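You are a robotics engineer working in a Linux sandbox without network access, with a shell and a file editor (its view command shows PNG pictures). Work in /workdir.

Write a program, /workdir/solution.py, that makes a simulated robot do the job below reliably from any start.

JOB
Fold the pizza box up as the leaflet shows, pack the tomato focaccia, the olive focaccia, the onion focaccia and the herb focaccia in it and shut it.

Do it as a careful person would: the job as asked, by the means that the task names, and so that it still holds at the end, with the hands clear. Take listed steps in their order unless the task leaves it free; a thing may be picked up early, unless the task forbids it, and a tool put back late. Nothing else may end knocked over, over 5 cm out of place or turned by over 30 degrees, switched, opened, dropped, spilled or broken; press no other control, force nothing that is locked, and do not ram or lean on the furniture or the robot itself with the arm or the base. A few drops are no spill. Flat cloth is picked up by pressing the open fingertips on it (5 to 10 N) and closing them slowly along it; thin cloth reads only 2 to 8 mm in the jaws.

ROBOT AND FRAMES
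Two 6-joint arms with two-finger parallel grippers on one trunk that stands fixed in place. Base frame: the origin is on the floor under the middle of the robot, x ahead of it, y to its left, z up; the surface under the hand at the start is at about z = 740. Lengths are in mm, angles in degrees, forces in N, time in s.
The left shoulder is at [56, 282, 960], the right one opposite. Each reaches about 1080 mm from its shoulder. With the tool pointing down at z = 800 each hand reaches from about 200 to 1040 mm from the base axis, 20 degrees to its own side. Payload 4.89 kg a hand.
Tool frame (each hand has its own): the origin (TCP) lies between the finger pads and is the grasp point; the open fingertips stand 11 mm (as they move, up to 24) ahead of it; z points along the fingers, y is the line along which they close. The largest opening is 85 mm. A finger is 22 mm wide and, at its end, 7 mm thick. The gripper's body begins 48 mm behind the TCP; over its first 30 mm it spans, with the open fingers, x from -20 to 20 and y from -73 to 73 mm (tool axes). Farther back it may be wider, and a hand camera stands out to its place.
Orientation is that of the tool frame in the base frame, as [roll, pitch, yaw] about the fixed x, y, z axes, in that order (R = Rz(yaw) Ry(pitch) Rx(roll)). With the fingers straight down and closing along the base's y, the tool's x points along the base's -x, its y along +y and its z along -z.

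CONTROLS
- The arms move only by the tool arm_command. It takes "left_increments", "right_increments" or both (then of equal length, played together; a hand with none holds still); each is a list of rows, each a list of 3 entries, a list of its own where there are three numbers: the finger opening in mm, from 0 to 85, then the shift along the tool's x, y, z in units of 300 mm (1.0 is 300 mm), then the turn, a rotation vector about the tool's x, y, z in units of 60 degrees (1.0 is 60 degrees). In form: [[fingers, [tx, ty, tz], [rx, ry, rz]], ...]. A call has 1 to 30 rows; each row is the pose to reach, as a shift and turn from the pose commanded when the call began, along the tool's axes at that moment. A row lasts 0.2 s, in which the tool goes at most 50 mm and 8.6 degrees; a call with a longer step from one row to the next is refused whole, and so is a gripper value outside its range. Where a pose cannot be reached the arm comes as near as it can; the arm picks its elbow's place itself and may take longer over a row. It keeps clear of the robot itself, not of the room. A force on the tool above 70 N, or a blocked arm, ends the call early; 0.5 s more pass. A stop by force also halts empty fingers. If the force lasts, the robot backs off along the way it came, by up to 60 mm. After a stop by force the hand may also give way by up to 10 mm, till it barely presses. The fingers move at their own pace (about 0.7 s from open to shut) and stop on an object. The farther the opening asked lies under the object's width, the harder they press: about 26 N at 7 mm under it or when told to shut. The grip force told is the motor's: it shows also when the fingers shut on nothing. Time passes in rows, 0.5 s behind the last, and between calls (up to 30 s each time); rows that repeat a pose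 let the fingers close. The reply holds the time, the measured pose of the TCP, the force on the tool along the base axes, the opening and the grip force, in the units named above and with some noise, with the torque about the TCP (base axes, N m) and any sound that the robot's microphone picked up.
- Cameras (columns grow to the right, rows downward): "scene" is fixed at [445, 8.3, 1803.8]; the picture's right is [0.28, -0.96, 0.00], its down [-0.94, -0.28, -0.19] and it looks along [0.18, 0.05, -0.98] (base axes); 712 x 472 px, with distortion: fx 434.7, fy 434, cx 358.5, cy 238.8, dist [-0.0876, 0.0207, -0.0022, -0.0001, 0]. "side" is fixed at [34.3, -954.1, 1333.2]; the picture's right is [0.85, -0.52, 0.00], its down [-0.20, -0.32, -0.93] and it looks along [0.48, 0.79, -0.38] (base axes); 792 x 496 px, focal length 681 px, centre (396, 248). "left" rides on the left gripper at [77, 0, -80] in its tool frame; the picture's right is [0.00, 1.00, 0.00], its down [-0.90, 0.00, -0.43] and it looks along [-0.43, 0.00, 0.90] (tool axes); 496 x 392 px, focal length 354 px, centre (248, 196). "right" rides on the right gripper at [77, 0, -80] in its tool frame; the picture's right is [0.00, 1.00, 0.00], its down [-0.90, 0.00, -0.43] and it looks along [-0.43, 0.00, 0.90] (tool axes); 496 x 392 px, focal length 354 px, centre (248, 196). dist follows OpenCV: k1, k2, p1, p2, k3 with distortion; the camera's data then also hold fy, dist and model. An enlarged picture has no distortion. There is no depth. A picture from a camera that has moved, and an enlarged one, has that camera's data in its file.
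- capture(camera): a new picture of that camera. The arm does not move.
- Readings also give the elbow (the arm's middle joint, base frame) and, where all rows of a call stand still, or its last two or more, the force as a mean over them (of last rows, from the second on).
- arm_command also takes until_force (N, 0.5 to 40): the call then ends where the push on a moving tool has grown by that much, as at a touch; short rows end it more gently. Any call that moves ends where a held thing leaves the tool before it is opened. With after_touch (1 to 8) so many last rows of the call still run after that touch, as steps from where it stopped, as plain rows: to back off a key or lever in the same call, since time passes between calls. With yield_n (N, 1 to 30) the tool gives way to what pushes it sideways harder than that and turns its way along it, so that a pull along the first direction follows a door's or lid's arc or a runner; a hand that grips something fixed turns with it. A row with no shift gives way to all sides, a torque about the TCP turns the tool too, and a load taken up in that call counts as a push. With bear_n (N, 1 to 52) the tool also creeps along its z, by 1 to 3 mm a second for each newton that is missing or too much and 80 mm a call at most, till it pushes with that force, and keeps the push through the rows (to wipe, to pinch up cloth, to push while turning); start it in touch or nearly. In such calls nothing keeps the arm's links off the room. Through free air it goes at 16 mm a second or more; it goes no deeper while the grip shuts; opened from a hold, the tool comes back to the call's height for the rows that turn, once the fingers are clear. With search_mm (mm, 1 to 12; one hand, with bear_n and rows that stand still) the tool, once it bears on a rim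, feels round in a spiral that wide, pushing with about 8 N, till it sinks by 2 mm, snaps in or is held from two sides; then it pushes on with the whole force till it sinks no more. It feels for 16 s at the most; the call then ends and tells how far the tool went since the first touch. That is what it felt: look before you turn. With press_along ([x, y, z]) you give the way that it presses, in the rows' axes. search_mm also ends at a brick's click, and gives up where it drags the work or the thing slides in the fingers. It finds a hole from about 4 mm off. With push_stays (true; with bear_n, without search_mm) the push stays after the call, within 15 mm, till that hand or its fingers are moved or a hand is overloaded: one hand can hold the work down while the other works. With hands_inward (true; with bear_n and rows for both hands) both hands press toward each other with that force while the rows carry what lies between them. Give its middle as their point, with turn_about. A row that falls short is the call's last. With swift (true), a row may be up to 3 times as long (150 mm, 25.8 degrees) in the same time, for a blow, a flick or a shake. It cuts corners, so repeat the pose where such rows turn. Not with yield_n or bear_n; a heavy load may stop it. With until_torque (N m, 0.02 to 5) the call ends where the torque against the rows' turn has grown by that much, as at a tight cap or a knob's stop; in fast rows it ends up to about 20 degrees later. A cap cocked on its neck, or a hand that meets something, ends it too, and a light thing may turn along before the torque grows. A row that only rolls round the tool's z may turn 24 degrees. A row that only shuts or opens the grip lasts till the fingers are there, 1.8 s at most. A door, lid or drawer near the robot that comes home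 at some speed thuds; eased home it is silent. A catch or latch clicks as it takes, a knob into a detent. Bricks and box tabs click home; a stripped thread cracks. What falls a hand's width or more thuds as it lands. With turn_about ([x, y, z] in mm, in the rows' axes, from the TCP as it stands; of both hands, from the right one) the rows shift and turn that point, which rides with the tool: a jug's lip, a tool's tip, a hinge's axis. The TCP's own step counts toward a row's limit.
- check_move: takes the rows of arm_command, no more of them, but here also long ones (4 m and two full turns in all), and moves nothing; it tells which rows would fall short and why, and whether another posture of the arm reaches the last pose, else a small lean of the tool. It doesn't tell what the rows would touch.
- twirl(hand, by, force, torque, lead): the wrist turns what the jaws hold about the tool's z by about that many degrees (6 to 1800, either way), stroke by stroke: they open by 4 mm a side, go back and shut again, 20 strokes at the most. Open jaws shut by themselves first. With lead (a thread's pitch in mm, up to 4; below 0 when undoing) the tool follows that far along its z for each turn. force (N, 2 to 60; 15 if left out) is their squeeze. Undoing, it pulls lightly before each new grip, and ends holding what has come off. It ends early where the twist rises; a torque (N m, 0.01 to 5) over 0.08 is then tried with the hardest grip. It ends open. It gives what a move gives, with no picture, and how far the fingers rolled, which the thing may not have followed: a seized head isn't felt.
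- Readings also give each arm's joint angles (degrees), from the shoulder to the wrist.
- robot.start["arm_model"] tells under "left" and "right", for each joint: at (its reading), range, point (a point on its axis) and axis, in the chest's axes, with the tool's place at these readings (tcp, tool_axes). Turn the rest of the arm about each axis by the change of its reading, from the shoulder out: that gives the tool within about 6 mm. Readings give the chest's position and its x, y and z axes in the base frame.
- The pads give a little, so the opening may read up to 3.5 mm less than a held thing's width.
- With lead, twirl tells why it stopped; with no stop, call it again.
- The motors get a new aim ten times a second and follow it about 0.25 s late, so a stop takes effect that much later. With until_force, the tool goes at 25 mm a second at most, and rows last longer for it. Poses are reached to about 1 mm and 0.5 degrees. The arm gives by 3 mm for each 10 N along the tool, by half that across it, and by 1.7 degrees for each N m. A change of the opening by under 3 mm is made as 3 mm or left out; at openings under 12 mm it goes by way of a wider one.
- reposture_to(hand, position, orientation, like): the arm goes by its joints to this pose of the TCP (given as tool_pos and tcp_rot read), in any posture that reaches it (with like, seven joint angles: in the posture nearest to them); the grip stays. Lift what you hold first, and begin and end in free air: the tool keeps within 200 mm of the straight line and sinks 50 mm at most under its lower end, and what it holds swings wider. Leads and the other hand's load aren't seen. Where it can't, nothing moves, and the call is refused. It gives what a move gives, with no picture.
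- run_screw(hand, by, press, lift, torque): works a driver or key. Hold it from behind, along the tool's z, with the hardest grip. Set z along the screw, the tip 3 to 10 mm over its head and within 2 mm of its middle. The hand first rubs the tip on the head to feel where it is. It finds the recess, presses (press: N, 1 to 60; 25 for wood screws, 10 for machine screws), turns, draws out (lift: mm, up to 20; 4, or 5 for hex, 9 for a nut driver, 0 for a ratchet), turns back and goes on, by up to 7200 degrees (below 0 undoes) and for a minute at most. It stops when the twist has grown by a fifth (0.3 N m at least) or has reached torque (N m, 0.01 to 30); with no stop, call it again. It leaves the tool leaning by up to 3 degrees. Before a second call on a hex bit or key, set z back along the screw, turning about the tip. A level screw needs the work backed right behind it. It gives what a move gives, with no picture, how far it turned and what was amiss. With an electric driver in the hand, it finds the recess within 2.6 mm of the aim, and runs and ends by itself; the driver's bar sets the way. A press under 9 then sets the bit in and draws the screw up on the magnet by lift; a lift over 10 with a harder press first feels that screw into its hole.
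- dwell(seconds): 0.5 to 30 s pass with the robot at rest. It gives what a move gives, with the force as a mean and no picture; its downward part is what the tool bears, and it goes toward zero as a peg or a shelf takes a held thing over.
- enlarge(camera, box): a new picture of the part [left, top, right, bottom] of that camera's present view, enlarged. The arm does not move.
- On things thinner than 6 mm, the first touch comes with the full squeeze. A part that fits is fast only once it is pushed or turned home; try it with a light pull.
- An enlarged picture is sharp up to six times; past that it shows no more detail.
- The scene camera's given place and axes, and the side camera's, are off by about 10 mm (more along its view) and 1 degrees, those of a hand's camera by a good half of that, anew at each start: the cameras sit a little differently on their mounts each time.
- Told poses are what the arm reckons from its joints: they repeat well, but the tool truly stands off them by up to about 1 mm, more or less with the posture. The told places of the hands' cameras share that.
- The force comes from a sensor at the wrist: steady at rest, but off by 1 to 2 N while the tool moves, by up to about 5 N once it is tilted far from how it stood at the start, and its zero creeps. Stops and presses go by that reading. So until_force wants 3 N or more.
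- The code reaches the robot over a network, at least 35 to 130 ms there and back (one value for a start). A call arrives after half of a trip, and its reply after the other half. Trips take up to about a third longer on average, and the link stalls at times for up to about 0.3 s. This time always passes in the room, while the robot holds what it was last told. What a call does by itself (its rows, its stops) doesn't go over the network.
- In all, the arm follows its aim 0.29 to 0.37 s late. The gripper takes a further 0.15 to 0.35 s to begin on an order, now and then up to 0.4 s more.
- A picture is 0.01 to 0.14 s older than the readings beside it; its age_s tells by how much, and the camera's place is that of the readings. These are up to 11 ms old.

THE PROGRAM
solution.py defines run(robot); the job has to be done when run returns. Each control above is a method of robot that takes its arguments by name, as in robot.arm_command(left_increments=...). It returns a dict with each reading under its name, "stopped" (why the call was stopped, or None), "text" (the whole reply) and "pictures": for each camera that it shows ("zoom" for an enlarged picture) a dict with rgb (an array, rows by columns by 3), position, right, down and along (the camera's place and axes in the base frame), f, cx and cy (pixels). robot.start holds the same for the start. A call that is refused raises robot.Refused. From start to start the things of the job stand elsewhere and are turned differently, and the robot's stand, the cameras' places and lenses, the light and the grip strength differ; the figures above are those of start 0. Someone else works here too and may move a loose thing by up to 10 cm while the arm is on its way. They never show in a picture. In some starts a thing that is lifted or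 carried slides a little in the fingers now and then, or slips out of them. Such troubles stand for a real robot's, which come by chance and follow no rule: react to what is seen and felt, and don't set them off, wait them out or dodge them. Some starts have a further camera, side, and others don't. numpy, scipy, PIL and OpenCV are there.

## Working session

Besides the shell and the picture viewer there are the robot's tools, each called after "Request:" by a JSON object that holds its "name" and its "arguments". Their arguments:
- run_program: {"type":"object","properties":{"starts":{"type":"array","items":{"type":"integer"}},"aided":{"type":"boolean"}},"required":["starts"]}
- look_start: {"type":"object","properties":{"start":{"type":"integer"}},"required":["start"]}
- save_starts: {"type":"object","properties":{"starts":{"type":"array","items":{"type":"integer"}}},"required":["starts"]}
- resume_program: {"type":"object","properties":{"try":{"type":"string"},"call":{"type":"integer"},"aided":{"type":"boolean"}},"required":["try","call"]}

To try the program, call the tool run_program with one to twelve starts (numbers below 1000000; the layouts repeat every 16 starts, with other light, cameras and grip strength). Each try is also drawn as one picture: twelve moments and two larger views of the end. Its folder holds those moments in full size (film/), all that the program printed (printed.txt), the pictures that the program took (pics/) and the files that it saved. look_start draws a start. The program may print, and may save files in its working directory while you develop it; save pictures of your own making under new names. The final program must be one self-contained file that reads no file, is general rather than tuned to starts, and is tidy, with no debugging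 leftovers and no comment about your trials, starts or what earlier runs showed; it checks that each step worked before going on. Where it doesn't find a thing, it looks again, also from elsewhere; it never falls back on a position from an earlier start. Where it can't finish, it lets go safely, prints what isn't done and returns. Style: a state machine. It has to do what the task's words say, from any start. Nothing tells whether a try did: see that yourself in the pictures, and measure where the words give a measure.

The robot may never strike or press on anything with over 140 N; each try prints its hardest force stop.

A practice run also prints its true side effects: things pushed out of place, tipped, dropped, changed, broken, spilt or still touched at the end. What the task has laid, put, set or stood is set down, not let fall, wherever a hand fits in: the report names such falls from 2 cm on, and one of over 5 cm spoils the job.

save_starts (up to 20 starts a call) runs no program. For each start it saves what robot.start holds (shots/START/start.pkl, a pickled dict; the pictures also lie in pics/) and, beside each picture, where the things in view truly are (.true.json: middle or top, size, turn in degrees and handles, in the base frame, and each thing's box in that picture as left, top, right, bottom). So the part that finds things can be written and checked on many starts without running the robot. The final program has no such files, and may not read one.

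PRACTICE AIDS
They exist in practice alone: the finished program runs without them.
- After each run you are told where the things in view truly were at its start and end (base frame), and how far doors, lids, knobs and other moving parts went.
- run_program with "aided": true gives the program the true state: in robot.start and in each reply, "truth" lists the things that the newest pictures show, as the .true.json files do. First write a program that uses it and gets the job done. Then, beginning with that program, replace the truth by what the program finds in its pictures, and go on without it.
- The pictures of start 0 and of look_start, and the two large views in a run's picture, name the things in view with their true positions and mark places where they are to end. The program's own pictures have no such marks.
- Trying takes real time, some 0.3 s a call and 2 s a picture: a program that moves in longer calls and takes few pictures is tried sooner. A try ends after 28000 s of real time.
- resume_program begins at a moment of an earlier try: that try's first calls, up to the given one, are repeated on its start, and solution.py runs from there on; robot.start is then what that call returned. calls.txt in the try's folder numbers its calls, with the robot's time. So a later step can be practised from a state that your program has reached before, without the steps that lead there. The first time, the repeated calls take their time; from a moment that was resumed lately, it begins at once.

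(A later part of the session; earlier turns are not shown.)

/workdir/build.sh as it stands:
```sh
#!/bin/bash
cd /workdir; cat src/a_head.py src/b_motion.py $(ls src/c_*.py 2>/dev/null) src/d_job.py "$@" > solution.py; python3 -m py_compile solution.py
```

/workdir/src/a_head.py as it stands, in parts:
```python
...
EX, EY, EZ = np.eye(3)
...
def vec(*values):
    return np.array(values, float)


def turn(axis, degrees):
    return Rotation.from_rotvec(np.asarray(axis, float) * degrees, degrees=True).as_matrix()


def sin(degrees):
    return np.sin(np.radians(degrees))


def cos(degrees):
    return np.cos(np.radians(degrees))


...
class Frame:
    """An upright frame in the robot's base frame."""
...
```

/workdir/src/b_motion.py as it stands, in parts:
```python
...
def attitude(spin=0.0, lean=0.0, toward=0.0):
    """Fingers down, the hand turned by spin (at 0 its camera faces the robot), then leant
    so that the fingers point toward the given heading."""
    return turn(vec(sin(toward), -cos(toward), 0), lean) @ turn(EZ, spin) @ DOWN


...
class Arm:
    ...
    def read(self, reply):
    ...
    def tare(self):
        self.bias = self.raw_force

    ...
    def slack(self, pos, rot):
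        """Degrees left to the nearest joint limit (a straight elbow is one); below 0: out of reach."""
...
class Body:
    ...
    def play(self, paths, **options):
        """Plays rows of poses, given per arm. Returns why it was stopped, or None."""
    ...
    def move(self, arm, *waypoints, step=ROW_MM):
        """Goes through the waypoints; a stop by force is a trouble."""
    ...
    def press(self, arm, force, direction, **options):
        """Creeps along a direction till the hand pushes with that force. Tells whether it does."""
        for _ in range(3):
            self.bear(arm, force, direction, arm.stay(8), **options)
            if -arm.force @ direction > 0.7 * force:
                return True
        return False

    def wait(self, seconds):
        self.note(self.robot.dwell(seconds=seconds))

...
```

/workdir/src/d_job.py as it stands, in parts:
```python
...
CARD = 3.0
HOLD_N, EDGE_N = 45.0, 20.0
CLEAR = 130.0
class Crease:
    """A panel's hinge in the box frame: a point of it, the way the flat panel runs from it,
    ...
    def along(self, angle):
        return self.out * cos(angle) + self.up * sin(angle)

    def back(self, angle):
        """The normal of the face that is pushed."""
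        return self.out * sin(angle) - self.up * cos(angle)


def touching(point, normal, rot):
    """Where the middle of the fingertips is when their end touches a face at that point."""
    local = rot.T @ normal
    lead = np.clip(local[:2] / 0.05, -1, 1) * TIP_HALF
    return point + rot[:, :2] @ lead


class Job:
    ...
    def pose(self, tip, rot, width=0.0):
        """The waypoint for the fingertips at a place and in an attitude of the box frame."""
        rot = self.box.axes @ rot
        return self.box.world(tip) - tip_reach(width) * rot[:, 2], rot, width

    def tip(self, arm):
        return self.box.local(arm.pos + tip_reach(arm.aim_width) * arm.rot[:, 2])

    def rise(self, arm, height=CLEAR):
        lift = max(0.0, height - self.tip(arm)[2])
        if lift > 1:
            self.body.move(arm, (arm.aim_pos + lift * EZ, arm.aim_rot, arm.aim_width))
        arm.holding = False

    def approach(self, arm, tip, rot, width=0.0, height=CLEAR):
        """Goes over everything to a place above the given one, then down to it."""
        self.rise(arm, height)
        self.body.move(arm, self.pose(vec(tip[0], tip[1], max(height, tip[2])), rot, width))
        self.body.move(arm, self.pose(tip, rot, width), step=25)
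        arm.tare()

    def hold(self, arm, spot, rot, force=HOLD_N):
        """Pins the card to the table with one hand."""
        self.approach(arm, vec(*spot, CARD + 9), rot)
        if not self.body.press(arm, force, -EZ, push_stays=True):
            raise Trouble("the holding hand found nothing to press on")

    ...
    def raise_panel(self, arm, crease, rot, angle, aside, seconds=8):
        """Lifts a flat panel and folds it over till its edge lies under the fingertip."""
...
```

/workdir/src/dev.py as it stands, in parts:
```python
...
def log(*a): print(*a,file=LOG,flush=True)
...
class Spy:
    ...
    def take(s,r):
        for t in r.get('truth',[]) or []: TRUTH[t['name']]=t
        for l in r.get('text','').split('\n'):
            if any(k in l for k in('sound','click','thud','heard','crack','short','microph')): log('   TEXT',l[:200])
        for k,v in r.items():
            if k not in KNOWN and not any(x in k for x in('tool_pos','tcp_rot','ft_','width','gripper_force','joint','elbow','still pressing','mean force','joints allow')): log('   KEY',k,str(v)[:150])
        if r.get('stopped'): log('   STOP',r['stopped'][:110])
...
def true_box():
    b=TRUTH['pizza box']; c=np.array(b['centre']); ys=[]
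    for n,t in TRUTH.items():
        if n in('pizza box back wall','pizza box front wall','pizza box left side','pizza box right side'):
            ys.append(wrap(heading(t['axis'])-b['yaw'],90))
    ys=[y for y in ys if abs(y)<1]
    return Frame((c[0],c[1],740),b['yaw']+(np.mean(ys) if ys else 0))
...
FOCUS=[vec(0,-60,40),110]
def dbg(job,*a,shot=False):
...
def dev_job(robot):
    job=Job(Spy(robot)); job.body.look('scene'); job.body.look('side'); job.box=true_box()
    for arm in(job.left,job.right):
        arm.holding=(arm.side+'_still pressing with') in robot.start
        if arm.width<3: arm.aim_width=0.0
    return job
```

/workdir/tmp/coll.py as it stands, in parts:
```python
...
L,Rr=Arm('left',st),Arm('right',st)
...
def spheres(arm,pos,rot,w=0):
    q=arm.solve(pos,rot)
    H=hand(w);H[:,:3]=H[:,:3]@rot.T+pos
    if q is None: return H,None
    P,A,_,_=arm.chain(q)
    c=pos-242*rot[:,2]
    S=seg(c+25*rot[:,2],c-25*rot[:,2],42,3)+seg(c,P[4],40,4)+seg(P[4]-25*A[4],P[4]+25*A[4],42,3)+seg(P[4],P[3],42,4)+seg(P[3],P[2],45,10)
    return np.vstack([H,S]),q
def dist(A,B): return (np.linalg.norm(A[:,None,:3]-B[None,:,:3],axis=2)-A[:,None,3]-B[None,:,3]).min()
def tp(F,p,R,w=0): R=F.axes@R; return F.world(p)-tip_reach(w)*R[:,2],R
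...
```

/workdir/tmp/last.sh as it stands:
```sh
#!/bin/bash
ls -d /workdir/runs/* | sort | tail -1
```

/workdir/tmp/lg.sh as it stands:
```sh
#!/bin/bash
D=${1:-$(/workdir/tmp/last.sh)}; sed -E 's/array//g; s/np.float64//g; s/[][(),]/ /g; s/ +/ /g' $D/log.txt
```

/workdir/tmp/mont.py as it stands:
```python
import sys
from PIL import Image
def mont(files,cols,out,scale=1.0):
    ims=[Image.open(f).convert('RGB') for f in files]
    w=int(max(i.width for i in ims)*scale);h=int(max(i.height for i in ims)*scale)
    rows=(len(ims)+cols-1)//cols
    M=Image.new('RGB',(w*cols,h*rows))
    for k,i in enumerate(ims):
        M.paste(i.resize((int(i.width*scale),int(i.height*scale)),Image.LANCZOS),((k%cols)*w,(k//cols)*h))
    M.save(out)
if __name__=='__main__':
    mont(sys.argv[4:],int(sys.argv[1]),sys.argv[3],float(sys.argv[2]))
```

```bash
cd /workdir && cat >> src/d_job.py <<'E'

    def fold_lid_edges(self, wing=152, flap=172):
        self.rise(self.left)
        self.body.move(self.left, self.pose(vec(0, 330, CLEAR), attitude()))
        self.hold(self.right, (0, 205), attitude(-8, 40, 82))
        for sx in (-1, 1):
            self.raise_panel(self.left, Crease("wing", (87 * sx, 212, 1.5), sx * EX, 40), attitude(), wing, 55 * EY)
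        self.raise_panel(self.left, Crease("flap", (0, 327.5, 1.5), EY, 40), attitude(), flap, 0 * EX)
E
cat > src/x.py <<'E'
def run(robot):
    job=dev_job(robot); b=job.body; FOCUS[:]=[vec(0,200,45),125]; arm=job.right
    try:
        job.rise(arm); job.fold_lid_edges(); job.rise(job.left); dbg(job,'done',shot=True)
    except Trouble as e: log('TROUBLE',e)
E
./build.sh src/dev.py src/x.py
```

```text
(no output)
```

Request:
{"name": "resume_program", "arguments": {"try": "024_start0", "call": 251, "aided": true}}

```text
start 0: the program ran to its end; ended at 381 s after 68 calls; force stops 0; side effects: pizza carton lid is still touched; picture: runs/025_start0/film.png
truly, at the start (base frame, mm): pizza box middle [623.0, 130.0, 741.0], turned -4.0 degrees; tomato focaccia middle [816.0, -169.0, 760.0], turned 113.0 degrees; pizza box inside top [624.0, 132.0, 743.0], turned -4.0 degrees; olive focaccia middle [744.0, -205.0, 760.0], turned 107.0 degrees; onion focaccia middle [666.0, -225.0, 760.0], turned 113.0 degrees; herb focaccia middle [594.0, -261.0, 760.0], turned 107.0 degrees; pizza box right back ear middle [746.0, 243.0, 741.0], turned to 0.0 degrees (shut 90.0, open 0.0); pizza box back wall middle [631.0, 251.0, 741.0], turned to -0.0 degrees (shut 90.0, open 0.0); pizza box right lid wing middle [744.0, 362.0, 741.0], turned to 0.0 degrees (shut 90.0, open 0.0); pizza box lid middle [638.0, 366.0, 741.0], turned to 0.0 degrees (shut 90.0, open 0.0); pizza box right side middle [739.0, 123.0, 741.0], turned to 0.0 degrees (shut 90.0, open 0.0); pizza box left back ear middle [516.0, 257.0, 741.0], turned to 0.0 degrees (shut 90.0, open 0.0); pizza box left lid wing middle [533.0, 376.0, 741.0], turned to 0.0 degrees (shut 90.0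, open 0.0); pizza box lid flap middle [645.0, 477.0, 741.0], turned to 0.0 degrees (shut 90.0, open 0.0); pizza box left side middle [508.0, 137.0, 741.0], turned to 0.0 degrees (shut 90.0, open 0.0); pizza box right front ear middle [731.0, 1.0, 741.0], turned to -0.0 degrees (shut 90.0, open 0.0)
truly, at the end (base frame, mm): pizza box middle [594.0, 133.0, 742.0], turned -2.0 degrees; tomato focaccia middle [816.0, -169.0, 760.0], turned 113.0 degrees; pizza box inside top [594.0, 134.0, 743.0], turned -2.0 degrees; olive focaccia middle [744.0, -205.0, 760.0], turned 107.0 degrees; onion focaccia middle [666.0, -225.0, 760.0], turned 113.0 degrees; herb focaccia middle [594.0, -261.0, 760.0], turned 107.0 degrees; pizza box lid middle [603.0, 369.0, 741.0], turned to 0.1 degrees (shut 90.0, open 0.0); pizza box back wall middle [598.0, 253.0, 741.0], turned to -0.1 degrees (shut 90.0, open 0.0); pizza box right lid wing middle [690.0, 369.0, 760.0], turned to 90.1 degrees (shut 90.0, open 0.0); pizza box left lid wing middle [516.0, 375.0, 760.0], turned to 89.2 degrees (shut 90.0, open 0.0); pizza box right back ear middle [662.0, 225.0, 766.0], turned to 86.6 degrees (shut 90.0, open 0.0); pizza box left back ear middle [532.0, 229.0, 766.0], turned to 88.4 degrees (shut 90.0, open 0.0); pizza box lid flap middle [606.0, 456.0, 761.0], turned to 102.3 degrees (shut 90.0, open 0.0); pizza box right side middle [685.0, 129.0, 766.0], turned to 89.1 degrees (shut 90.0, open 0.0); pizza box left side middle [502.0, 136.0, 766.0], turned to 89.1 degrees (shut 90.0, open 0.0); pizza box inner wall middle [590.0, 43.0, 766.0], turned to 91.3 degrees (shut 90.0, open 0.0)
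truly, parts that move: pizza box right back ear turns from 90 (shut) to 0 (open) degrees: 0 at the start, 0 to 86.6 on the way, 86.6 at the end; pizza box back wall turns from 90 (shut) to 0 (open) degrees: -0 at the start, -0.1 to -0 on the way, -0.1 at the end; pizza box right lid wing turns from 90 (shut) to 0 (open) degrees: 0 at the start, 0 to 151.4 on the way, 90.1 at the end; pizza box lid turns from 90 (shut) to 0 (open) degrees: 0 at the start, 0 to 0.1 on the way, 0.1 at the end; pizza box right side turns from 90 (shut) to 0 (open) degrees: 0 at the start, 0 to 89.9 on the way, 89.1 at the end; pizza box left back ear turns from 90 (shut) to 0 (open) degrees: 0 at the start, 0 to 88.5 on the way, 88.4 at the end; pizza box left lid wing turns from 90 (shut) to 0 (open) degrees: 0 at the start, 0 to 150.3 on the way, 89.2 at the end; pizza box lid flap turns from 90 (shut) to 0 (open) degrees: 0 at the start, 0 to 171.2 on the way, 102.3 at the end
```

```bash
cd /workdir && tmp/lg.sh | cut -c1-200; D=$(tmp/last.sh); tail -1 $D/calls.txt
```

```text
#14 edge 0.9 1. -4.7 | WT=88 IW=91 FW=89 fB=87 nB=88 fS=89 nS=89 | L -137.1 213. -4.7 F -18.3 2.2 2.8 | box 1. 1. 0.0
#17 pried | nW=42 | L -127.1 213. 21.7 F -13.9 3.1 2.9 | box 1. 1. 0.0
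#22 over 152 | nW=150 | L -52.3 267.4 22.2 F -2.1 -0.4 2.7 | box 1. 1. 0.0
#25 free | nW=89 | L -110.3 267.7 27.2 F -0.3 -0.2 -0.1 | box 1. 1. 0.0
#32 edge 0.8 0.9 -0.1 | | L 138.8 212.9 -0.1 F 22.3 0.7 2.5 | box 1. 1. 0.0
#35 pried | fW=42 | L 128.4 213.3 26.4 F 14.9 1.6 4.2 | box 0.9 2. 0.0
#41 over 152 | fW=151 | L 51.7 267.2 21.4 F 0.7 1.4 1.9 | box 0.9 2. 0.0
#44 free | fW=90 | L 109.8 267.3 27.6 F -1.4 0.4 -0.4 | box 0.9 2. 0.0
#51 edge 1.3 -0.5 -0.3 | | L 1.3 373.5 -0.3 F -0.3 19.8 7.5 | box 0.9 2. 0.0
#54 pried | FL=42 | L 1.4 362.8 25.7 F -0.6 14.5 7.1 | box 0.9 2. 0.0
#59 over 172 | FL=171 | L 0.2 287.6 8.5 F -0.3 0.7 1.2 | box 0.9 2. 0.0
#62 free | FL=102 | L 0.1 346.3 27.4 F -0.8 -0.8 -1. | box 0.9 2. 0.0
 KEY 4.35 times; it has an f cx and cy of its own 
#65 done | | | box 0.9 2. 0.0 shot 0
319 381.3 s capture
```

```bash
cd /workdir && sed -i "s/if k not in KNOWN and/if k not in KNOWN and 'times' not in str(v) and/" src/dev.py && cat >> src/d_job.py <<'E'

    def raise_back(self):
        arm, rot = self.left, attitude()
        self.hold(self.right, (0, 36), attitude(0, 35, 90))
        whole = Crease("back wall", (0, 96.5, 1.5), EY, 232)
        out = self.box.axes @ EY
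        edge = touching(whole.point + whole.out * whole.width, whole.out, rot) * vec(1, 1, 0)
        self.approach(arm, edge + 9 * EY + 8 * EZ, rot, height=70)
        self.body.move(arm, self.pose(edge + 9 * EY - 2 * EZ, rot), self.pose(edge - 4 * EY - 2 * EZ, rot), step=5)
        dbg(self, 'edge', self.tip(arm) - edge)
        start = arm.aim_pos + 2 * EZ
        for part in (range(2, 11, 2), range(14, 31, 4), range(35, 61, 5), range(65, 91, 5), range(95, 106, 5)):
            self.body.play({arm: [(start + self.box.axes @ (whole.along(a) * (232 - a * 0.12) - whole.out * 232), arm.aim_rot, 0.0) for a in part]})
            dbg(self, 'arc', part[-1], self.tip(arm), arm.force, shot=True)
        self.body.wait(8)
        dbg(self, 'held')
        self.body.move(arm, *[self.pose(whole.point + whole.along(a) * 222 + 8 * EY, rot) for a in (90, 75, 60, 48)], step=25)
        dbg(self, 'free', shot=True)

    def shut(self):
        arm = self.left
        self.hold(self.right, (0, -88.5), attitude(0, 25, 90), 20, 51 + 2.7)
        dbg(self, 'held', self.tip(self.right))
        def at(wall, lid, reach=150, give=1):
            hinge = vec(0, 96.5, 1.5) + 48 * vec(0, cos(wall), sin(wall))
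            panel = Crease("lid", hinge, EY, 183)
            rot = attitude(0, np.interp(wall + lid, (50, 180), (60, 15)), -90)
            point = hinge + panel.along(wall + lid) * reach + panel.back(wall + lid) * (CARD / 2 - give)
            return self.pose(touching(point, panel.back(wall + lid), rot), rot)
        self.body.move(arm, at(40, 5, 215), at(40, 5))
        arm.tare()
        for part in ([(55, 10), (70, 12), (90, 15)], [(90, 30), (90, 45)], [(90, 55), (90, 65), (90, 72)]):
            self.body.move(arm, *[at(*p) for p in part], step=15)
            dbg(self, 'lid', part[-1], arm.force, shot=True)
        self.body.move(self.right, self.pose(vec(0, -120, 80), attitude(0, 25, 90)), step=15)
        self.right.holding = False
        for lid in (78, 84, 90, 92):
            self.body.move(arm, at(90, lid), step=6)
            dbg(self, 'lid', lid, shot=lid in (78, 90))
        self.body.wait(8)
        dbg(self, 'held')
        self.body.move(arm, at(90, 85), at(90, 70), at(90, 50), step=6)
        dbg(self, 'released', shot=True)
E
python3 - <<'E'
s=open('/workdir/src/d_job.py').read()
s=s.replace("def hold(self, arm, spot, rot, force=HOLD_N):","def hold(self, arm, spot, rot, force=HOLD_N, top=CARD):").replace("self.approach(arm, vec(*spot, CARD + 9), rot)\n        if not self.body.press(arm, force","self.approach(arm, vec(*spot, top + 9), rot)\n        if not self.body.press(arm, force")
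open('/workdir/src/d_job.py','w').write(s)
E
cat > src/x.py <<'E'
def run(robot):
    job=dev_job(robot); b=job.body; FOCUS[:]=[vec(0,90,90),170]; arm=job.right
    try:
        job.raise_back(); job.box=true_box(); job.shut()
    except Trouble as e: log('TROUBLE',e)
E
./build.sh src/dev.py src/x.py
```

```text
(no output)
```

Request:
{"name": "resume_program", "arguments": {"try": "025_start0", "call": 319, "aided": true}}

```text
start 0: the program ran to its end; ended at 461 s after 81 calls; force stops 0; side effects: none; picture: runs/026_start0/film.png
truly, at the start (base frame, mm): pizza box middle [623.0, 130.0, 741.0], turned -4.0 degrees; tomato focaccia middle [816.0, -169.0, 760.0], turned 113.0 degrees; pizza box inside top [624.0, 132.0, 743.0], turned -4.0 degrees; olive focaccia middle [744.0, -205.0, 760.0], turned 107.0 degrees; onion focaccia middle [666.0, -225.0, 760.0], turned 113.0 degrees; herb focaccia middle [594.0, -261.0, 760.0], turned 107.0 degrees; pizza box right back ear middle [746.0, 243.0, 741.0], turned to 0.0 degrees (shut 90.0, open 0.0); pizza box back wall middle [631.0, 251.0, 741.0], turned to -0.0 degrees (shut 90.0, open 0.0); pizza box right lid wing middle [744.0, 362.0, 741.0], turned to 0.0 degrees (shut 90.0, open 0.0); pizza box lid middle [638.0, 366.0, 741.0], turned to 0.0 degrees (shut 90.0, open 0.0); pizza box right side middle [739.0, 123.0, 741.0], turned to 0.0 degrees (shut 90.0, open 0.0); pizza box left back ear middle [516.0, 257.0, 741.0], turned to 0.0 degrees (shut 90.0, open 0.0); pizza box left lid wing middle [533.0, 376.0, 741.0], turned to 0.0 degrees (shut 90.0, open 0.0); pizza box lid flap middle [645.0, 477.0, 741.0], turned to 0.0 degrees (shut 90.0, open 0.0); pizza box left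 side middle [508.0, 137.0, 741.0], turned to 0.0 degrees (shut 90.0, open 0.0); pizza box right front ear middle [731.0, 1.0, 741.0], turned to -0.0 degrees (shut 90.0, open 0.0)
truly, at the end (base frame, mm): pizza box middle [595.0, 124.0, 742.0], turned -3.0 degrees; tomato focaccia middle [816.0, -169.0, 760.0], turned 113.0 degrees; pizza box inside top [596.0, 125.0, 743.0], turned -3.0 degrees; olive focaccia middle [744.0, -205.0, 760.0], turned 107.0 degrees; onion focaccia middle [666.0, -225.0, 760.0], turned 113.0 degrees; herb focaccia middle [594.0, -261.0, 760.0], turned 107.0 degrees; pizza box wall top middle [590.0, 30.0, 790.0], turned to 88.6 degrees (shut 90.0, open 0.0); pizza box front wall middle [590.0, 27.0, 766.0], turned to 89.4 degrees (shut 90.0, open 0.0); pizza box inner wall middle [590.0, 34.0, 766.0], turned to 90.6 degrees (shut 90.0, open 0.0); pizza box left side middle [504.0, 129.0, 766.0], turned to 89.1 degrees (shut 90.0, open 0.0); pizza box right side middle [687.0, 118.0, 766.0], turned to 89.1 degrees (shut 90.0, open 0.0); pizza box left back ear middle [536.0, 221.0, 766.0], turned to 88.4 degrees (shut 90.0, open 0.0); pizza box right back ear middle [666.0, 215.0, 766.0], turned to 86.6 degrees (shut 90.0, open 0.0); pizza box back wall middle [602.0, 244.0, 742.0], turned to -0.1 degrees (shut 90.0, open 0.0); focaccia board middle [705.0, -215.0, 745.0], turned 110.0 degrees; pizza box lid middle [609.0, 360.0, 741.0], turned to 0.1 degrees (shut 90.0, open 0.0)
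truly, parts that move: pizza box right back ear turns from 90 (shut) to 0 (open) degrees: 0 at the start, 0 to 86.6 on the way, 86.6 at the end; pizza box back wall turns from 90 (shut) to 0 (open) degrees: -0 at the start, -0.1 to -0 on the way, -0.1 at the end; pizza box right lid wing turns from 90 (shut) to 0 (open) degrees: 0 at the start, 0 to 151.4 on the way, 90.1 at the end; pizza box lid turns from 90 (shut) to 0 (open) degrees: 0 at the start, 0 to 0.1 on the way, 0.1 at the end; pizza box right side turns from 90 (shut) to 0 (open) degrees: 0 at the start, 0 to 89.1 on the way, 89.1 at the end; pizza box left back ear turns from 90 (shut) to 0 (open) degrees: 0 at the start, 0 to 88.5 on the way, 88.4 at the end; pizza box left lid wing turns from 90 (shut) to 0 (open) degrees: 0 at the start, 0 to 150.3 on the way, 89.2 at the end; pizza box lid flap turns from 90 (shut) to 0 (open) degrees: 0 at the start, 0 to 171.2 on the way, 102.3 at the end
```

```bash
cd /workdir && tmp/lg.sh | cut -c1-200; D=$(tmp/last.sh); tail -1 $D/calls.txt;  python3 tmp/mont.py 4 0.45 tmp/m1.png $D/shot*.png
```

```text
#11 edge -0.2 -0.1 0. | fW=90 nW=89 fB=87 nB=88 FL=139 fS=89 nS=89 IW=91 WT=88 FW=89 | L -0.2 334.9 0. F 0.8 9. 1.7 | box 0. 0. 0.0
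 KEY 2.99 times; it has an f cx and cy of its own 
#14 arc 10 -0.6 327. 40.3 0.2 0. -1.1 | FL=102 | L -0.6 327. 40.3 F 0.2 0. -1.1 | box 0. 0. 0.0 shot 0
 KEY 2.99 times; it has an f cx and cy of its own 
#18 arc 30 -0.4 296.9 114.1 -0.1 0.1 -1.2 | | L -0.4 296.9 114.1 F -0.1 0.1 -1.2 | box 0. 0. 0.0 shot 1
 KEY 2.99 times; it has an f cx and cy of its own 
#22 arc 60 -0.2 211.4 194.5 0.3 0.3 -1.1 | | | box 0. 0. 0.0 shot 2
 KEY 2.99 times; it has an f cx and cy of its own 
#26 arc 90 -0.2 98.5 221.2 -0.2 0.3 -0.3 | | | box 0. 0. 0.0 shot 3
 KEY 2.99 times; it has an f cx and cy of its own 
#30 arc 105 0.2 41.8 211.3 -0.4 0.2 -0.9 | | | box 0. 0. 0.0 shot 4
#34 held | | | box 1. 0. 0.0
 KEY 2.99 times; it has an f cx and cy of its own 
#37 free | | | box 1. 0. 0.0 shot 5
#44 held -0.3 -88.1 51.2 | FW=90 | | box -1. -0. 0.0
 KEY 2.99 times; it has an f cx and cy of its own 
#48 lid 90 15 -0.8 -0.3 -1. | IW=91 | | box 0. 0. 0.0 shot 6
 KEY 2.99 times; it has an f cx and cy of its own 
#52 lid 90 45 -1.5 0.2 -0.6 | | | box 0. 0. 0.0 shot 7
 KEY 2.99 times; it has an f cx and cy of its own 
#56 lid 90 72 -2.1 0.5 -1.1 | | L -0.1 -51.9 98.3 F -2.1 0.4 -1.1 | box 0. 0. 0.0 shot 8
 KEY 2.99 times; it has an f cx and cy of its own 
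#61 lid 78 | WT=89 FW=89 | L 0.1 -56. 83.5 F -2.3 -0.2 -1.1 R -0.4 -121.6 76.5 F -0.1 -0. -0.6 | box 0.4 -9. -1.1 shot 9
#65 lid 84 | | L 0.2 -58.8 67.9 F -1.7 -0.2 -0.8 R -0.5 -121.6 76.5 F -0. 0.3 -0.7 | box 0.4 -9. -1.1
 KEY 2.99 times; it has an f cx and cy of its own 
#68 lid 90 | | L -0. -60.4 51.6 F -2.2 -0.4 -1.1 R -0.4 -121.6 76.5 F 0.1 0.1 -0.5 | box 0.4 -9. -1.1 shot 10
#72 lid 92 | | L -0.3 -59.3 46.7 F -2.5 -0.1 -0.8 R -0.4 -121.5 76.5 F -0.3 0.1 -0.9 | box 0.4 -9. -1.1
#75 held | | L -0.4 -59.3 46.6 F -2.6 -0.5 -1. R -0.5 -121.6 76.5 F 0.1 0.4 -0.6 | box 0.4 -9. -1.1
 KEY 2.99 times; it has an f cx and cy of its own 
#78 released | | R -0.5 -121.6 76.5 F 0.2 0. -0.6 | box 0.4 -9. -1.1 shot 11
400 460.7 s capture
```

View /workdir/tmp/m1.png

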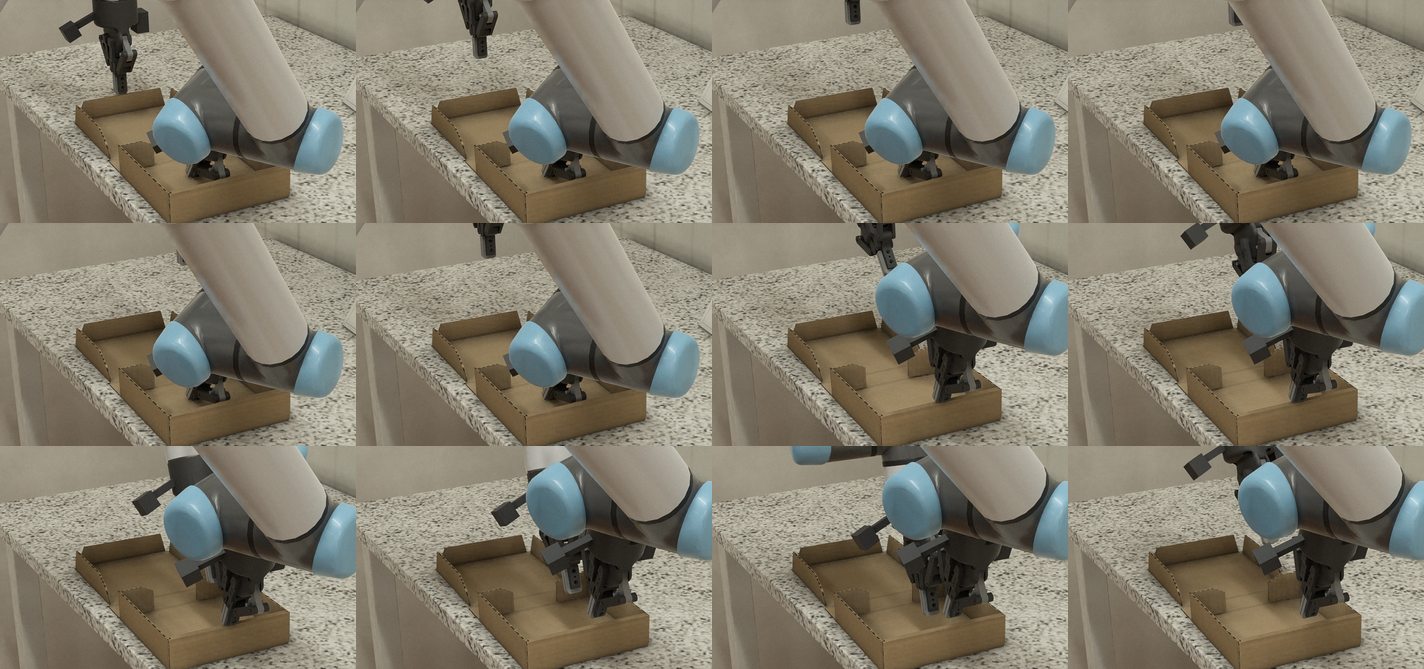

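```bash
cd /workdir && sed -i "s/'times' not in str(v)/'times' not in k/" src/dev.py && python3 - <<'E'
s=open('/workdir/src/d_job.py').read()
i=s.index("    def raise_back"); j=s.index("    def shut")
s=s[:i]+'''    def wing_pose(self, wall, lid, width, back=0.0):
        """The left hand at the near wing, with the back wall and the lid at these angles."""
        hinge = vec(0, 96.5, 1.5) + 48 * vec(0, cos(wall), sin(wall))
        rot = attitude(90, 50 - 0.7 * (wall + lid), -90)
        grip = hinge + turn(EX, wall + lid) @ vec(-87, 127, 21)
        return self.pose(grip + (12 - back) * rot[:, 2], rot, width)

    def raise_back(self):
        arm = self.left
        self.hold(self.right, (0, 36), attitude(0, 35, 90))
        self.body.move(arm, self.wing_pose(0, 0, 26, 120))
        self.body.move(arm, self.wing_pose(0, 0, 26), step=20)
        arm.tare()
        self.body.move(arm, self.wing_pose(0, 0, 0))
        dbg(self, 'gripped', arm.width, arm.grip, shot=True)
        for part in ([(6, 4), (14, 8), (22, 10), (30, 11)], [(40, 12), (50, 12), (60, 12)], [(70, 13), (80, 14), (90, 15), (90, 22)]):
            self.body.move(arm, *[self.wing_pose(*p, 0) for p in part], step=20)
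            dbg(self, 'arc', part[-1], arm.force, shot=True)
        self.body.wait(8)
        dbg(self, 'held')
        self.body.move(arm, *[self.wing_pose(*p, 0) for p in [(84, 14), (74, 12), (64, 10), (54, 8)]], step=20)
        self.body.move(arm, self.wing_pose(54, 8, 26))
        self.body.move(arm, self.wing_pose(54, 8, 26, 90), step=25)
        dbg(self, 'free', shot=True)

'''+s[j:]
s=s.replace("""        self.body.move(self.right, self.pose(vec(0, -120, 80), attitude(0, 25, 90)), step=15)
""","""        self.rise(self.right, 62)
        self.body.move(self.right, self.pose(vec(0, -160, 90), attitude(0, 25, 90)), step=25)
""")
s=s.replace("self.body.move(arm, at(40, 5, 215), at(40, 5))","self.body.move(arm, at(40, 5, 260), at(35, 5, 215), at(35, 5))")
open('/workdir/src/d_job.py','w').write(s)
E
cat > tmp/c2.py <<'E'
exec(open('/workdir/tmp/coll.py').read().split("if __name__")[0])
for c in [(590,130),(590,0),(750,120),(750,0)]:
    F=Frame((*c,740),0)
    A,q=spheres(Rr,*tp(F,(0,36,3),attitude(0,35,90)))
    o=[]
    for wall,lid in[(0,0),(60,12),(90,15),(90,22)]:
        hinge = vec(0, 96.5, 1.5) + 48 * vec(0, cos(wall), sin(wall))
        R = attitude(90, 50 - 0.7 * (wall + lid), -90)
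        p = hinge + turn(EX, wall + lid) @ vec(-87, 127, 21)+12*R[:,2]
        B,q2=spheres(L,*tp(F,p,R))
        o.append((round(dist(A,B)),round(L.slack(*tp(F,p,R)))))
    print(c,o)
E
python3 tmp/c2.py; ./build.sh src/dev.py src/x.py
```

```text
(590, 130) [(228, 27), (125, 31), (26, 46), (3, 49)]
(590, 0) [(228, 20), (125, 40), (10, 47), (-12, 44)]
(750, 120) [(228, 52), (125, 56), (17, 58), (-6, 54)]
(750, 0) [(228, 46), (125, 64), (5, 51), (-18, 46)]
```

```bash
cd /workdir && cat > tmp/c2.py <<'E'
exec(open('/workdir/tmp/coll.py').read().split("if __name__")[0])
for sx,k,HR in[(-1,.55,attitude(0,35,90)),(-1,.45,attitude(0,35,90)),(1,.7,attitude(0,35,90)),(1,.55,attitude(0,35,90))]:
  print(sx,k)
  for c in [(590,130),(590,0),(750,120),(750,0)]:
    F=Frame((*c,740),0)
    A,q=spheres(Rr,*tp(F,(0,36,3),HR))
    o=[]
    for wall,lid in[(0,0),(60,12),(90,15),(90,22)]:
        hinge = vec(0, 96.5, 1.5) + 48 * vec(0, cos(wall), sin(wall))
        R = attitude(90, 50 - k * (wall + lid), -90)
        p = hinge + turn(EX, wall + lid) @ vec(87*sx, 127, 21)+12*R[:,2]
        B,q2=spheres(L,*tp(F,p,R))
        o.append((round(dist(A,B)),round(L.slack(*tp(F,p,R)))))
    print('  ',c,o)
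E
python3 tmp/c2.py
```

```text
-1 0.55
   (590, 130) [(228, 27), (125, 29), (52, 39), (32, 42)]
   (590, 0) [(228, 20), (125, 35), (43, 53), (19, 52)]
   (750, 120) [(228, 52), (125, 54), (48, 65), (26, 67)]
   (750, 0) [(228, 46), (125, 60), (37, 61), (13, 57)]
-1 0.45
   (590, 130) [(228, 27), (125, 28), (67, 36), (52, 37)]
   (590, 0) [(228, 20), (125, 33), (66, 47), (44, 50)]
   (750, 120) [(228, 52), (125, 53), (67, 61), (50, 63)]
   (750, 0) [(228, 46), (125, 58), (62, 65), (39, 63)]
1 0.7
   (590, 130) [(228, 55), (125, 58), (36, 58), (28, 54)]
   (590, 0) [(228, 49), (125, 67), (36, 48), (28, 43)]
   (750, 120) [(228, 50), (125, 45), (36, 25), (28, 20)]
   (750, 0) [(228, 55), (125, 35), (36, -1), (28, -1)]
1 0.55
   (590, 130) [(228, 55), (125, 56), (55, 66), (40, 68)]
   (590, 0) [(228, 49), (125, 62), (55, 58), (40, 54)]
   (750, 120) [(228, 50), (125, 47), (55, 34), (40, 31)]
   (750, 0) [(228, 55), (125, 40), (55, 13), (40, 3)]
```

```bash
cd /workdir && sed -i "s/50 - 0.7 \* (wall + lid)/50 - 0.45 * (wall + lid)/" src/d_job.py && ./build.sh src/dev.py src/x.py
```

```text
(no output)
```

Request:
{"name": "resume_program", "arguments": {"try": "025_start0", "call": 319, "aided": true}}

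```text
start 0: the program ran to its end; ended at 467 s after 78 calls; force stops 0; side effects: none; picture: runs/027_start0/film.png
truly, at the start (base frame, mm): pizza box middle [623.0, 130.0, 741.0], turned -4.0 degrees; tomato focaccia middle [816.0, -169.0, 760.0], turned 113.0 degrees; pizza box inside top [624.0, 132.0, 743.0], turned -4.0 degrees; olive focaccia middle [744.0, -205.0, 760.0], turned 107.0 degrees; onion focaccia middle [666.0, -225.0, 760.0], turned 113.0 degrees; herb focaccia middle [594.0, -261.0, 760.0], turned 107.0 degrees; pizza box right back ear middle [746.0, 243.0, 741.0], turned to 0.0 degrees (shut 90.0, open 0.0); pizza box back wall middle [631.0, 251.0, 741.0], turned to -0.0 degrees (shut 90.0, open 0.0); pizza box right lid wing middle [744.0, 362.0, 741.0], turned to 0.0 degrees (shut 90.0, open 0.0); pizza box lid middle [638.0, 366.0, 741.0], turned to 0.0 degrees (shut 90.0, open 0.0); pizza box right side middle [739.0, 123.0, 741.0], turned to 0.0 degrees (shut 90.0, open 0.0); pizza box left back ear middle [516.0, 257.0, 741.0], turned to 0.0 degrees (shut 90.0, open 0.0); pizza box left lid wing middle [533.0, 376.0, 741.0], turned to 0.0 degrees (shut 90.0, open 0.0); pizza box lid flap middle [645.0, 477.0, 741.0], turned to 0.0 degrees (shut 90.0, open 0.0); pizza box left side middle [508.0, 137.0, 741.0], turned to 0.0 degrees (shut 90.0, open 0.0); pizza box right front ear middle [731.0, 1.0, 741.0], turned to -0.0 degrees (shut 90.0, open 0.0)
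truly, at the end (base frame, mm): pizza box middle [594.0, 132.0, 741.0], turned -2.0 degrees; tomato focaccia middle [816.0, -169.0, 760.0], turned 113.0 degrees; pizza box inside top [594.0, 134.0, 743.0], turned -2.0 degrees; olive focaccia middle [744.0, -205.0, 760.0], turned 107.0 degrees; onion focaccia middle [666.0, -225.0, 760.0], turned 113.0 degrees; herb focaccia middle [594.0, -261.0, 760.0], turned 107.0 degrees; pizza box wall top middle [590.0, 39.0, 790.0], turned to 88.1 degrees (shut 90.0, open 0.0); pizza box front wall middle [590.0, 36.0, 766.0], turned to 89.4 degrees (shut 90.0, open 0.0); pizza box right side middle [686.0, 129.0, 766.0], turned to 89.1 degrees (shut 90.0, open 0.0); pizza box left side middle [503.0, 136.0, 766.0], turned to 89.1 degrees (shut 90.0, open 0.0); pizza box left back ear middle [533.0, 229.0, 766.0], turned to 88.5 degrees (shut 90.0, open 0.0); pizza box right back ear middle [663.0, 224.0, 766.0], turned to 86.7 degrees (shut 90.0, open 0.0); pizza box back wall middle [599.0, 250.0, 753.0], turned to 27.3 degrees (shut 90.0, open 0.0); focaccia board middle [705.0, -215.0, 745.0], turned 110.0 degrees; pizza box lid middle [604.0, 357.0, 796.0], turned to -6.3 degrees (shut 90.0, open 0.0); pizza box right lid wing middle [690.0, 350.0, 815.0], turned to 90.0 degrees (shut 90.0, open 0.0)
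truly, parts that move: pizza box right back ear turns from 90 (shut) to 0 (open) degrees: 0 at the start, 0 to 90.1 on the way, 86.7 at the end; pizza box back wall turns from 90 (shut) to 0 (open) degrees: -0 at the start, -0.1 to 90.5 on the way, 27.3 at the end; pizza box right lid wing turns from 90 (shut) to 0 (open) degrees: 0 at the start, 0 to 90.1 on the way, 90 at the end; pizza box lid turns from 90 (shut) to 0 (open) degrees: 0 at the start, -36.7 to 8.7 on the way, -6.3 at the end; pizza box right side turns from 90 (shut) to 0 (open) degrees: 0 at the start, 0 to 89.1 on the way, 89.1 at the end; pizza box left back ear turns from 90 (shut) to 0 (open) degrees: 0 at the start, 0 to 90.1 on the way, 88.5 at the end; pizza box left lid wing turns from 90 (shut) to 0 (open) degrees: 0 at the start, 0 to 89.9 on the way, 88.3 at the end; pizza box lid flap turns from 90 (shut) to 0 (open) degrees: 0 at the start, 0 to 110.8 on the way, 108.6 at the end
```

```bash
cd /workdir && tmp/lg.sh | cut -c1-200; D=$(tmp/last.sh); tail -1 $D/calls.txt;  python3 tmp/mont.py 4 0.45 tmp/m1.png $D/shot*.png
```

```text
#11 gripped 3.3 20.2 | fW=90 nW=90 fB=87 nB=88 FL=102 fS=89 nS=89 WT=88 FW=89 | L -86.8 262.7 14.4 F -0.9 0.4 -2.6 | box 0. 0. 0.0 shot 0
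#15 arc 30 11 -0.6 5.5 -8.6 | LID=-30 BW=58 FL=101 | L -86.9 216.6 112.4 F -0.8 5.5 -8.6 | box 0. 0. 0.0 shot 1
#19 arc 60 12 -0.4 7.9 -4.5 | LID=-37 BW=90 fB=90 nB=90 FL=100 | | box 0. 0. 0.0 shot 2
#23 arc 90 22 -2.5 0.1 1. | LID=7 BW=89 nW=89 FL=110 | | box 0. 0. 0.0 shot 3
#27 held | LID=9 BW=88 nB=89 | | box 1. 0. 0.0
 KEY stopped in row 6 left hand the held thing left the tool; the commanded pose is now the measured one
 STOP stopped in row 6 left hand : the held thing left the tool; the commanded pose is now the measured one
#33 free | LID=-6 BW=29 fB=87 nB=88 FL=102 | | box 1. 0. 0.0 shot 4
#40 held -0. -88.7 51.4 | FW=90 | | box -1. -1. 0.0
#44 lid 90 15 -1.2 0.1 -1.3 | LID=-6 BW=27 FL=109 | | box -1. -1. 0.0 shot 5
#48 lid 90 45 -1.4 -0.3 -0.5 | | | box -1. -1. 0.0 shot 6
#52 lid 90 72 -1.9 -0.8 -1. | | L -0.5 -51.8 98.7 F -1.9 -0.9 -1. | box -1. -1. 0.0 shot 7
#58 lid 78 | FW=89 | L -0.2 -56.1 83.3 F -2.3 -0.6 -1.1 R -0.3 -159.8 90.4 F 0.3 0.4 0.4 | box -1. -1. 0.0 shot 8
#62 lid 84 | | L 0.1 -58.4 67.4 F -2.4 -1.3 -0.6 R -0.3 -159.8 90.4 F 0.1 0.2 0.2 | box -1. -1. 0.0
#65 lid 90 | | L -0. -60.1 51.7 F -2.1 -0.8 -0.9 R -0.3 -159.8 90.4 F 0.2 0.1 0.1 | box -1. -1. 0.0 shot 9
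#69 lid 92 | | L -0.4 -59.1 46.2 F -2. -1.5 -1.2 R -0.3 -159.8 90.4 F -0. 0.4 0.2 | box -1. -1. 0.0
#72 held | | L -0.5 -59.2 46.1 F -2.2 -1.5 -1. R -0.3 -159.8 90.4 F 0.1 0.5 0.5 | box -1. -1. 0.0
#75 released | | R -0.3 -159.8 90.4 F 0.2 0.3 0.4 | box -1. -1. 0.0 shot 10
397 466.5 s capture
```

View /workdir/tmp/m1.png

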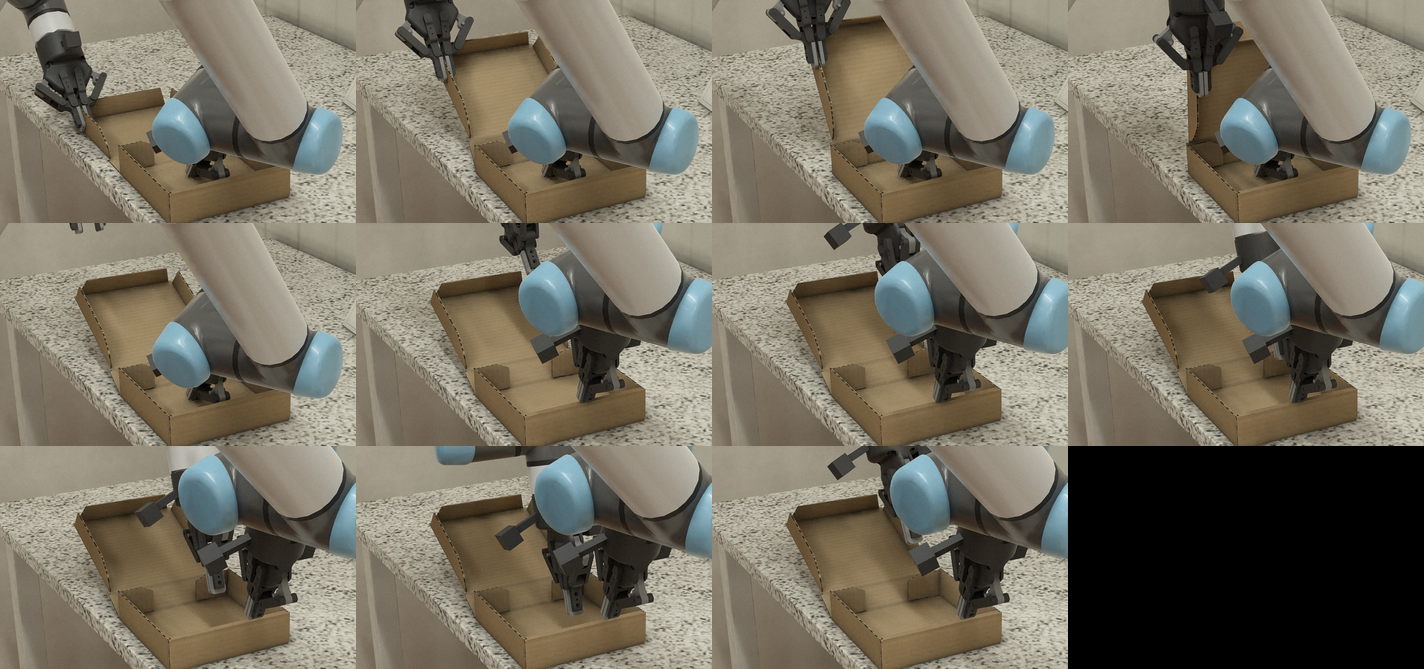

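```bash
cd /workdir && cat > tmp/c2.py <<'E'
exec(open('/workdir/tmp/coll.py').read().split("if __name__")[0])
for sx,spin,l0,hx,HR in[(-1,-90,48,45,attitude(0,35,90)),(-1,90,52,45,attitude(0,35,90)),(-1,-90,48,45,attitude(15,35,105)),(1,-90,48,-45,attitude(0,35,90)),(1,90,52,-45,attitude(0,35,90))]:
  print(sx,spin,l0,hx)
  for c in [(590,130),(590,0),(750,120),(750,0)]:
    F=Frame((*c,740),0)
    A,q=spheres(Rr,*tp(F,(hx,36,3),HR))
    o=[]
    for wall,lid in[(0,0),(60,0),(91,0),(91,5)]:
        hinge = vec(0, 96.5, 1.5) + 48 * vec(0, cos(wall), sin(wall))
        R = attitude(spin, l0 - (wall + lid), -90)
        p = hinge + turn(EX, wall + lid) @ vec(87*sx, 127, 21)+12*R[:,2]
        B,q2=spheres(L,*tp(F,p,R))
        o.append((round(dist(A,B)),round(L.slack(*tp(F,p,R))),round(B[:,2].min()-740)))
    print('  ',c,round(Rr.slack(*tp(F,(hx,36,3),HR))),o)
E
python3 tmp/c2.py
```

```text
-1 -90 48 45
   (590, 130) 59 [(246, 26, 13), (163, 32, 155), (72, 43, 167), (57, 40, 164)]
   (590, 0) 54 [(246, 20, 13), (163, 42, 155), (54, 48, 167), (37, 45, 164)]
   (750, 120) 36 [(246, 47, 13), (163, 57, 155), (64, 41, 167), (46, 38, 164)]
   (750, 0) 52 [(246, 46, 13), (163, 66, 155), (48, 43, 167), (30, 37, 164)]
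-1 90 52 45
   (590, 130) 59 [(246, 28, 13), (156, 31, 156), (51, 46, 167), (38, 43, 164)]
   (590, 0) 54 [(246, 20, 13), (156, 40, 156), (32, 40, 167), (19, 36, 164)]
   (750, 120) 36 [(246, 52, 13), (156, 56, 156), (41, 44, 167), (29, 41, 164)]
   (750, 0) 52 [(246, 47, 13), (156, 64, 156), (25, 45, 167), (12, 40, 164)]
-1 -90 48 45
   (590, 130) 57 [(247, 26, 13), (165, 32, 155), (80, 43, 167), (59, 40, 164)]
   (590, 0) 61 [(247, 20, 13), (165, 42, 155), (57, 48, 167), (33, 45, 164)]
   (750, 120) 23 [(247, 47, 13), (165, 57, 155), (68, 41, 167), (46, 38, 164)]
   (750, 0) 42 [(247, 46, 13), (165, 66, 155), (49, 43, 167), (26, 37, 164)]
1 -90 48 -45
   (590, 130) 55 [(246, 47, 13), (163, 59, 155), (85, 41, 167), (69, 37, 164)]
   (590, 0) 40 [(246, 49, 13), (163, 68, 155), (85, 40, 167), (72, 33, 164)]
   (750, 120) 54 [(246, 51, 13), (163, 44, 155), (80, 17, 167), (64, 10, 164)]
   (750, 0) 61 [(246, 55, 13), (163, 33, 155), (85, -1, 167), (72, -1, 164)]
1 90 52 -45
   (590, 130) 55 [(246, 55, 13), (160, 58, 156), (78, 44, 167), (75, 40, 164)]
   (590, 0) 40 [(246, 49, 13), (160, 67, 156), (78, 42, 167), (75, 37, 164)]
   (750, 120) 54 [(246, 50, 13), (160, 45, 156), (78, 20, 167), (73, 14, 164)]
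   (750, 0) 61 [(246, 54, 13), (160, 35, 156), (78, -1, 167), (75, -1, 164)]
```

```bash
cd /workdir && python3 - <<'E'
s=open('/workdir/src/d_job.py').read()
s=s.replace("attitude(90, 50 - 0.45 * (wall + lid), -90)","attitude(-90, 48 - (wall + lid), -90)").replace("self.hold(self.right, (0, 36), attitude(0, 35, 90))","self.hold(self.right, (45, 36), attitude(0, 35, 90))")
s=s.replace("([(6, 4), (14, 8), (22, 10), (30, 11)], [(40, 12), (50, 12), (60, 12)], [(70, 13), (80, 14), (90, 15), (90, 22)])","([(a, 0) for a in range(6, 61, 6)], [(a, 0) for a in range(66, 91, 6)], [(92, 2)])").replace("[(84, 14), (74, 12), (64, 10), (54, 8)]","[(a, 0) for a in range(84, 53, -6)]").replace("wing_pose(54, 8,","wing_pose(54, 0,")
s=s.replace("self.body.move(arm, at(40, 5, 260), at(35, 5, 215), at(35, 5))","self.body.move(arm, at(50, 0, 300), at(30, 0, 270), at(30, 0, 215), at(30, 0, 165))").replace("[(55, 10), (70, 12), (90, 15)]","[(42, 0), (55, 5), (70, 10), (90, 15)]").replace("np.interp(wall + lid, (50, 180), (60, 15))","np.interp(wall + lid, (30, 180), (68, 15))")
open('/workdir/src/d_job.py','w').write(s)
E
./build.sh src/dev.py src/x.py
```

```text
(no output)
```

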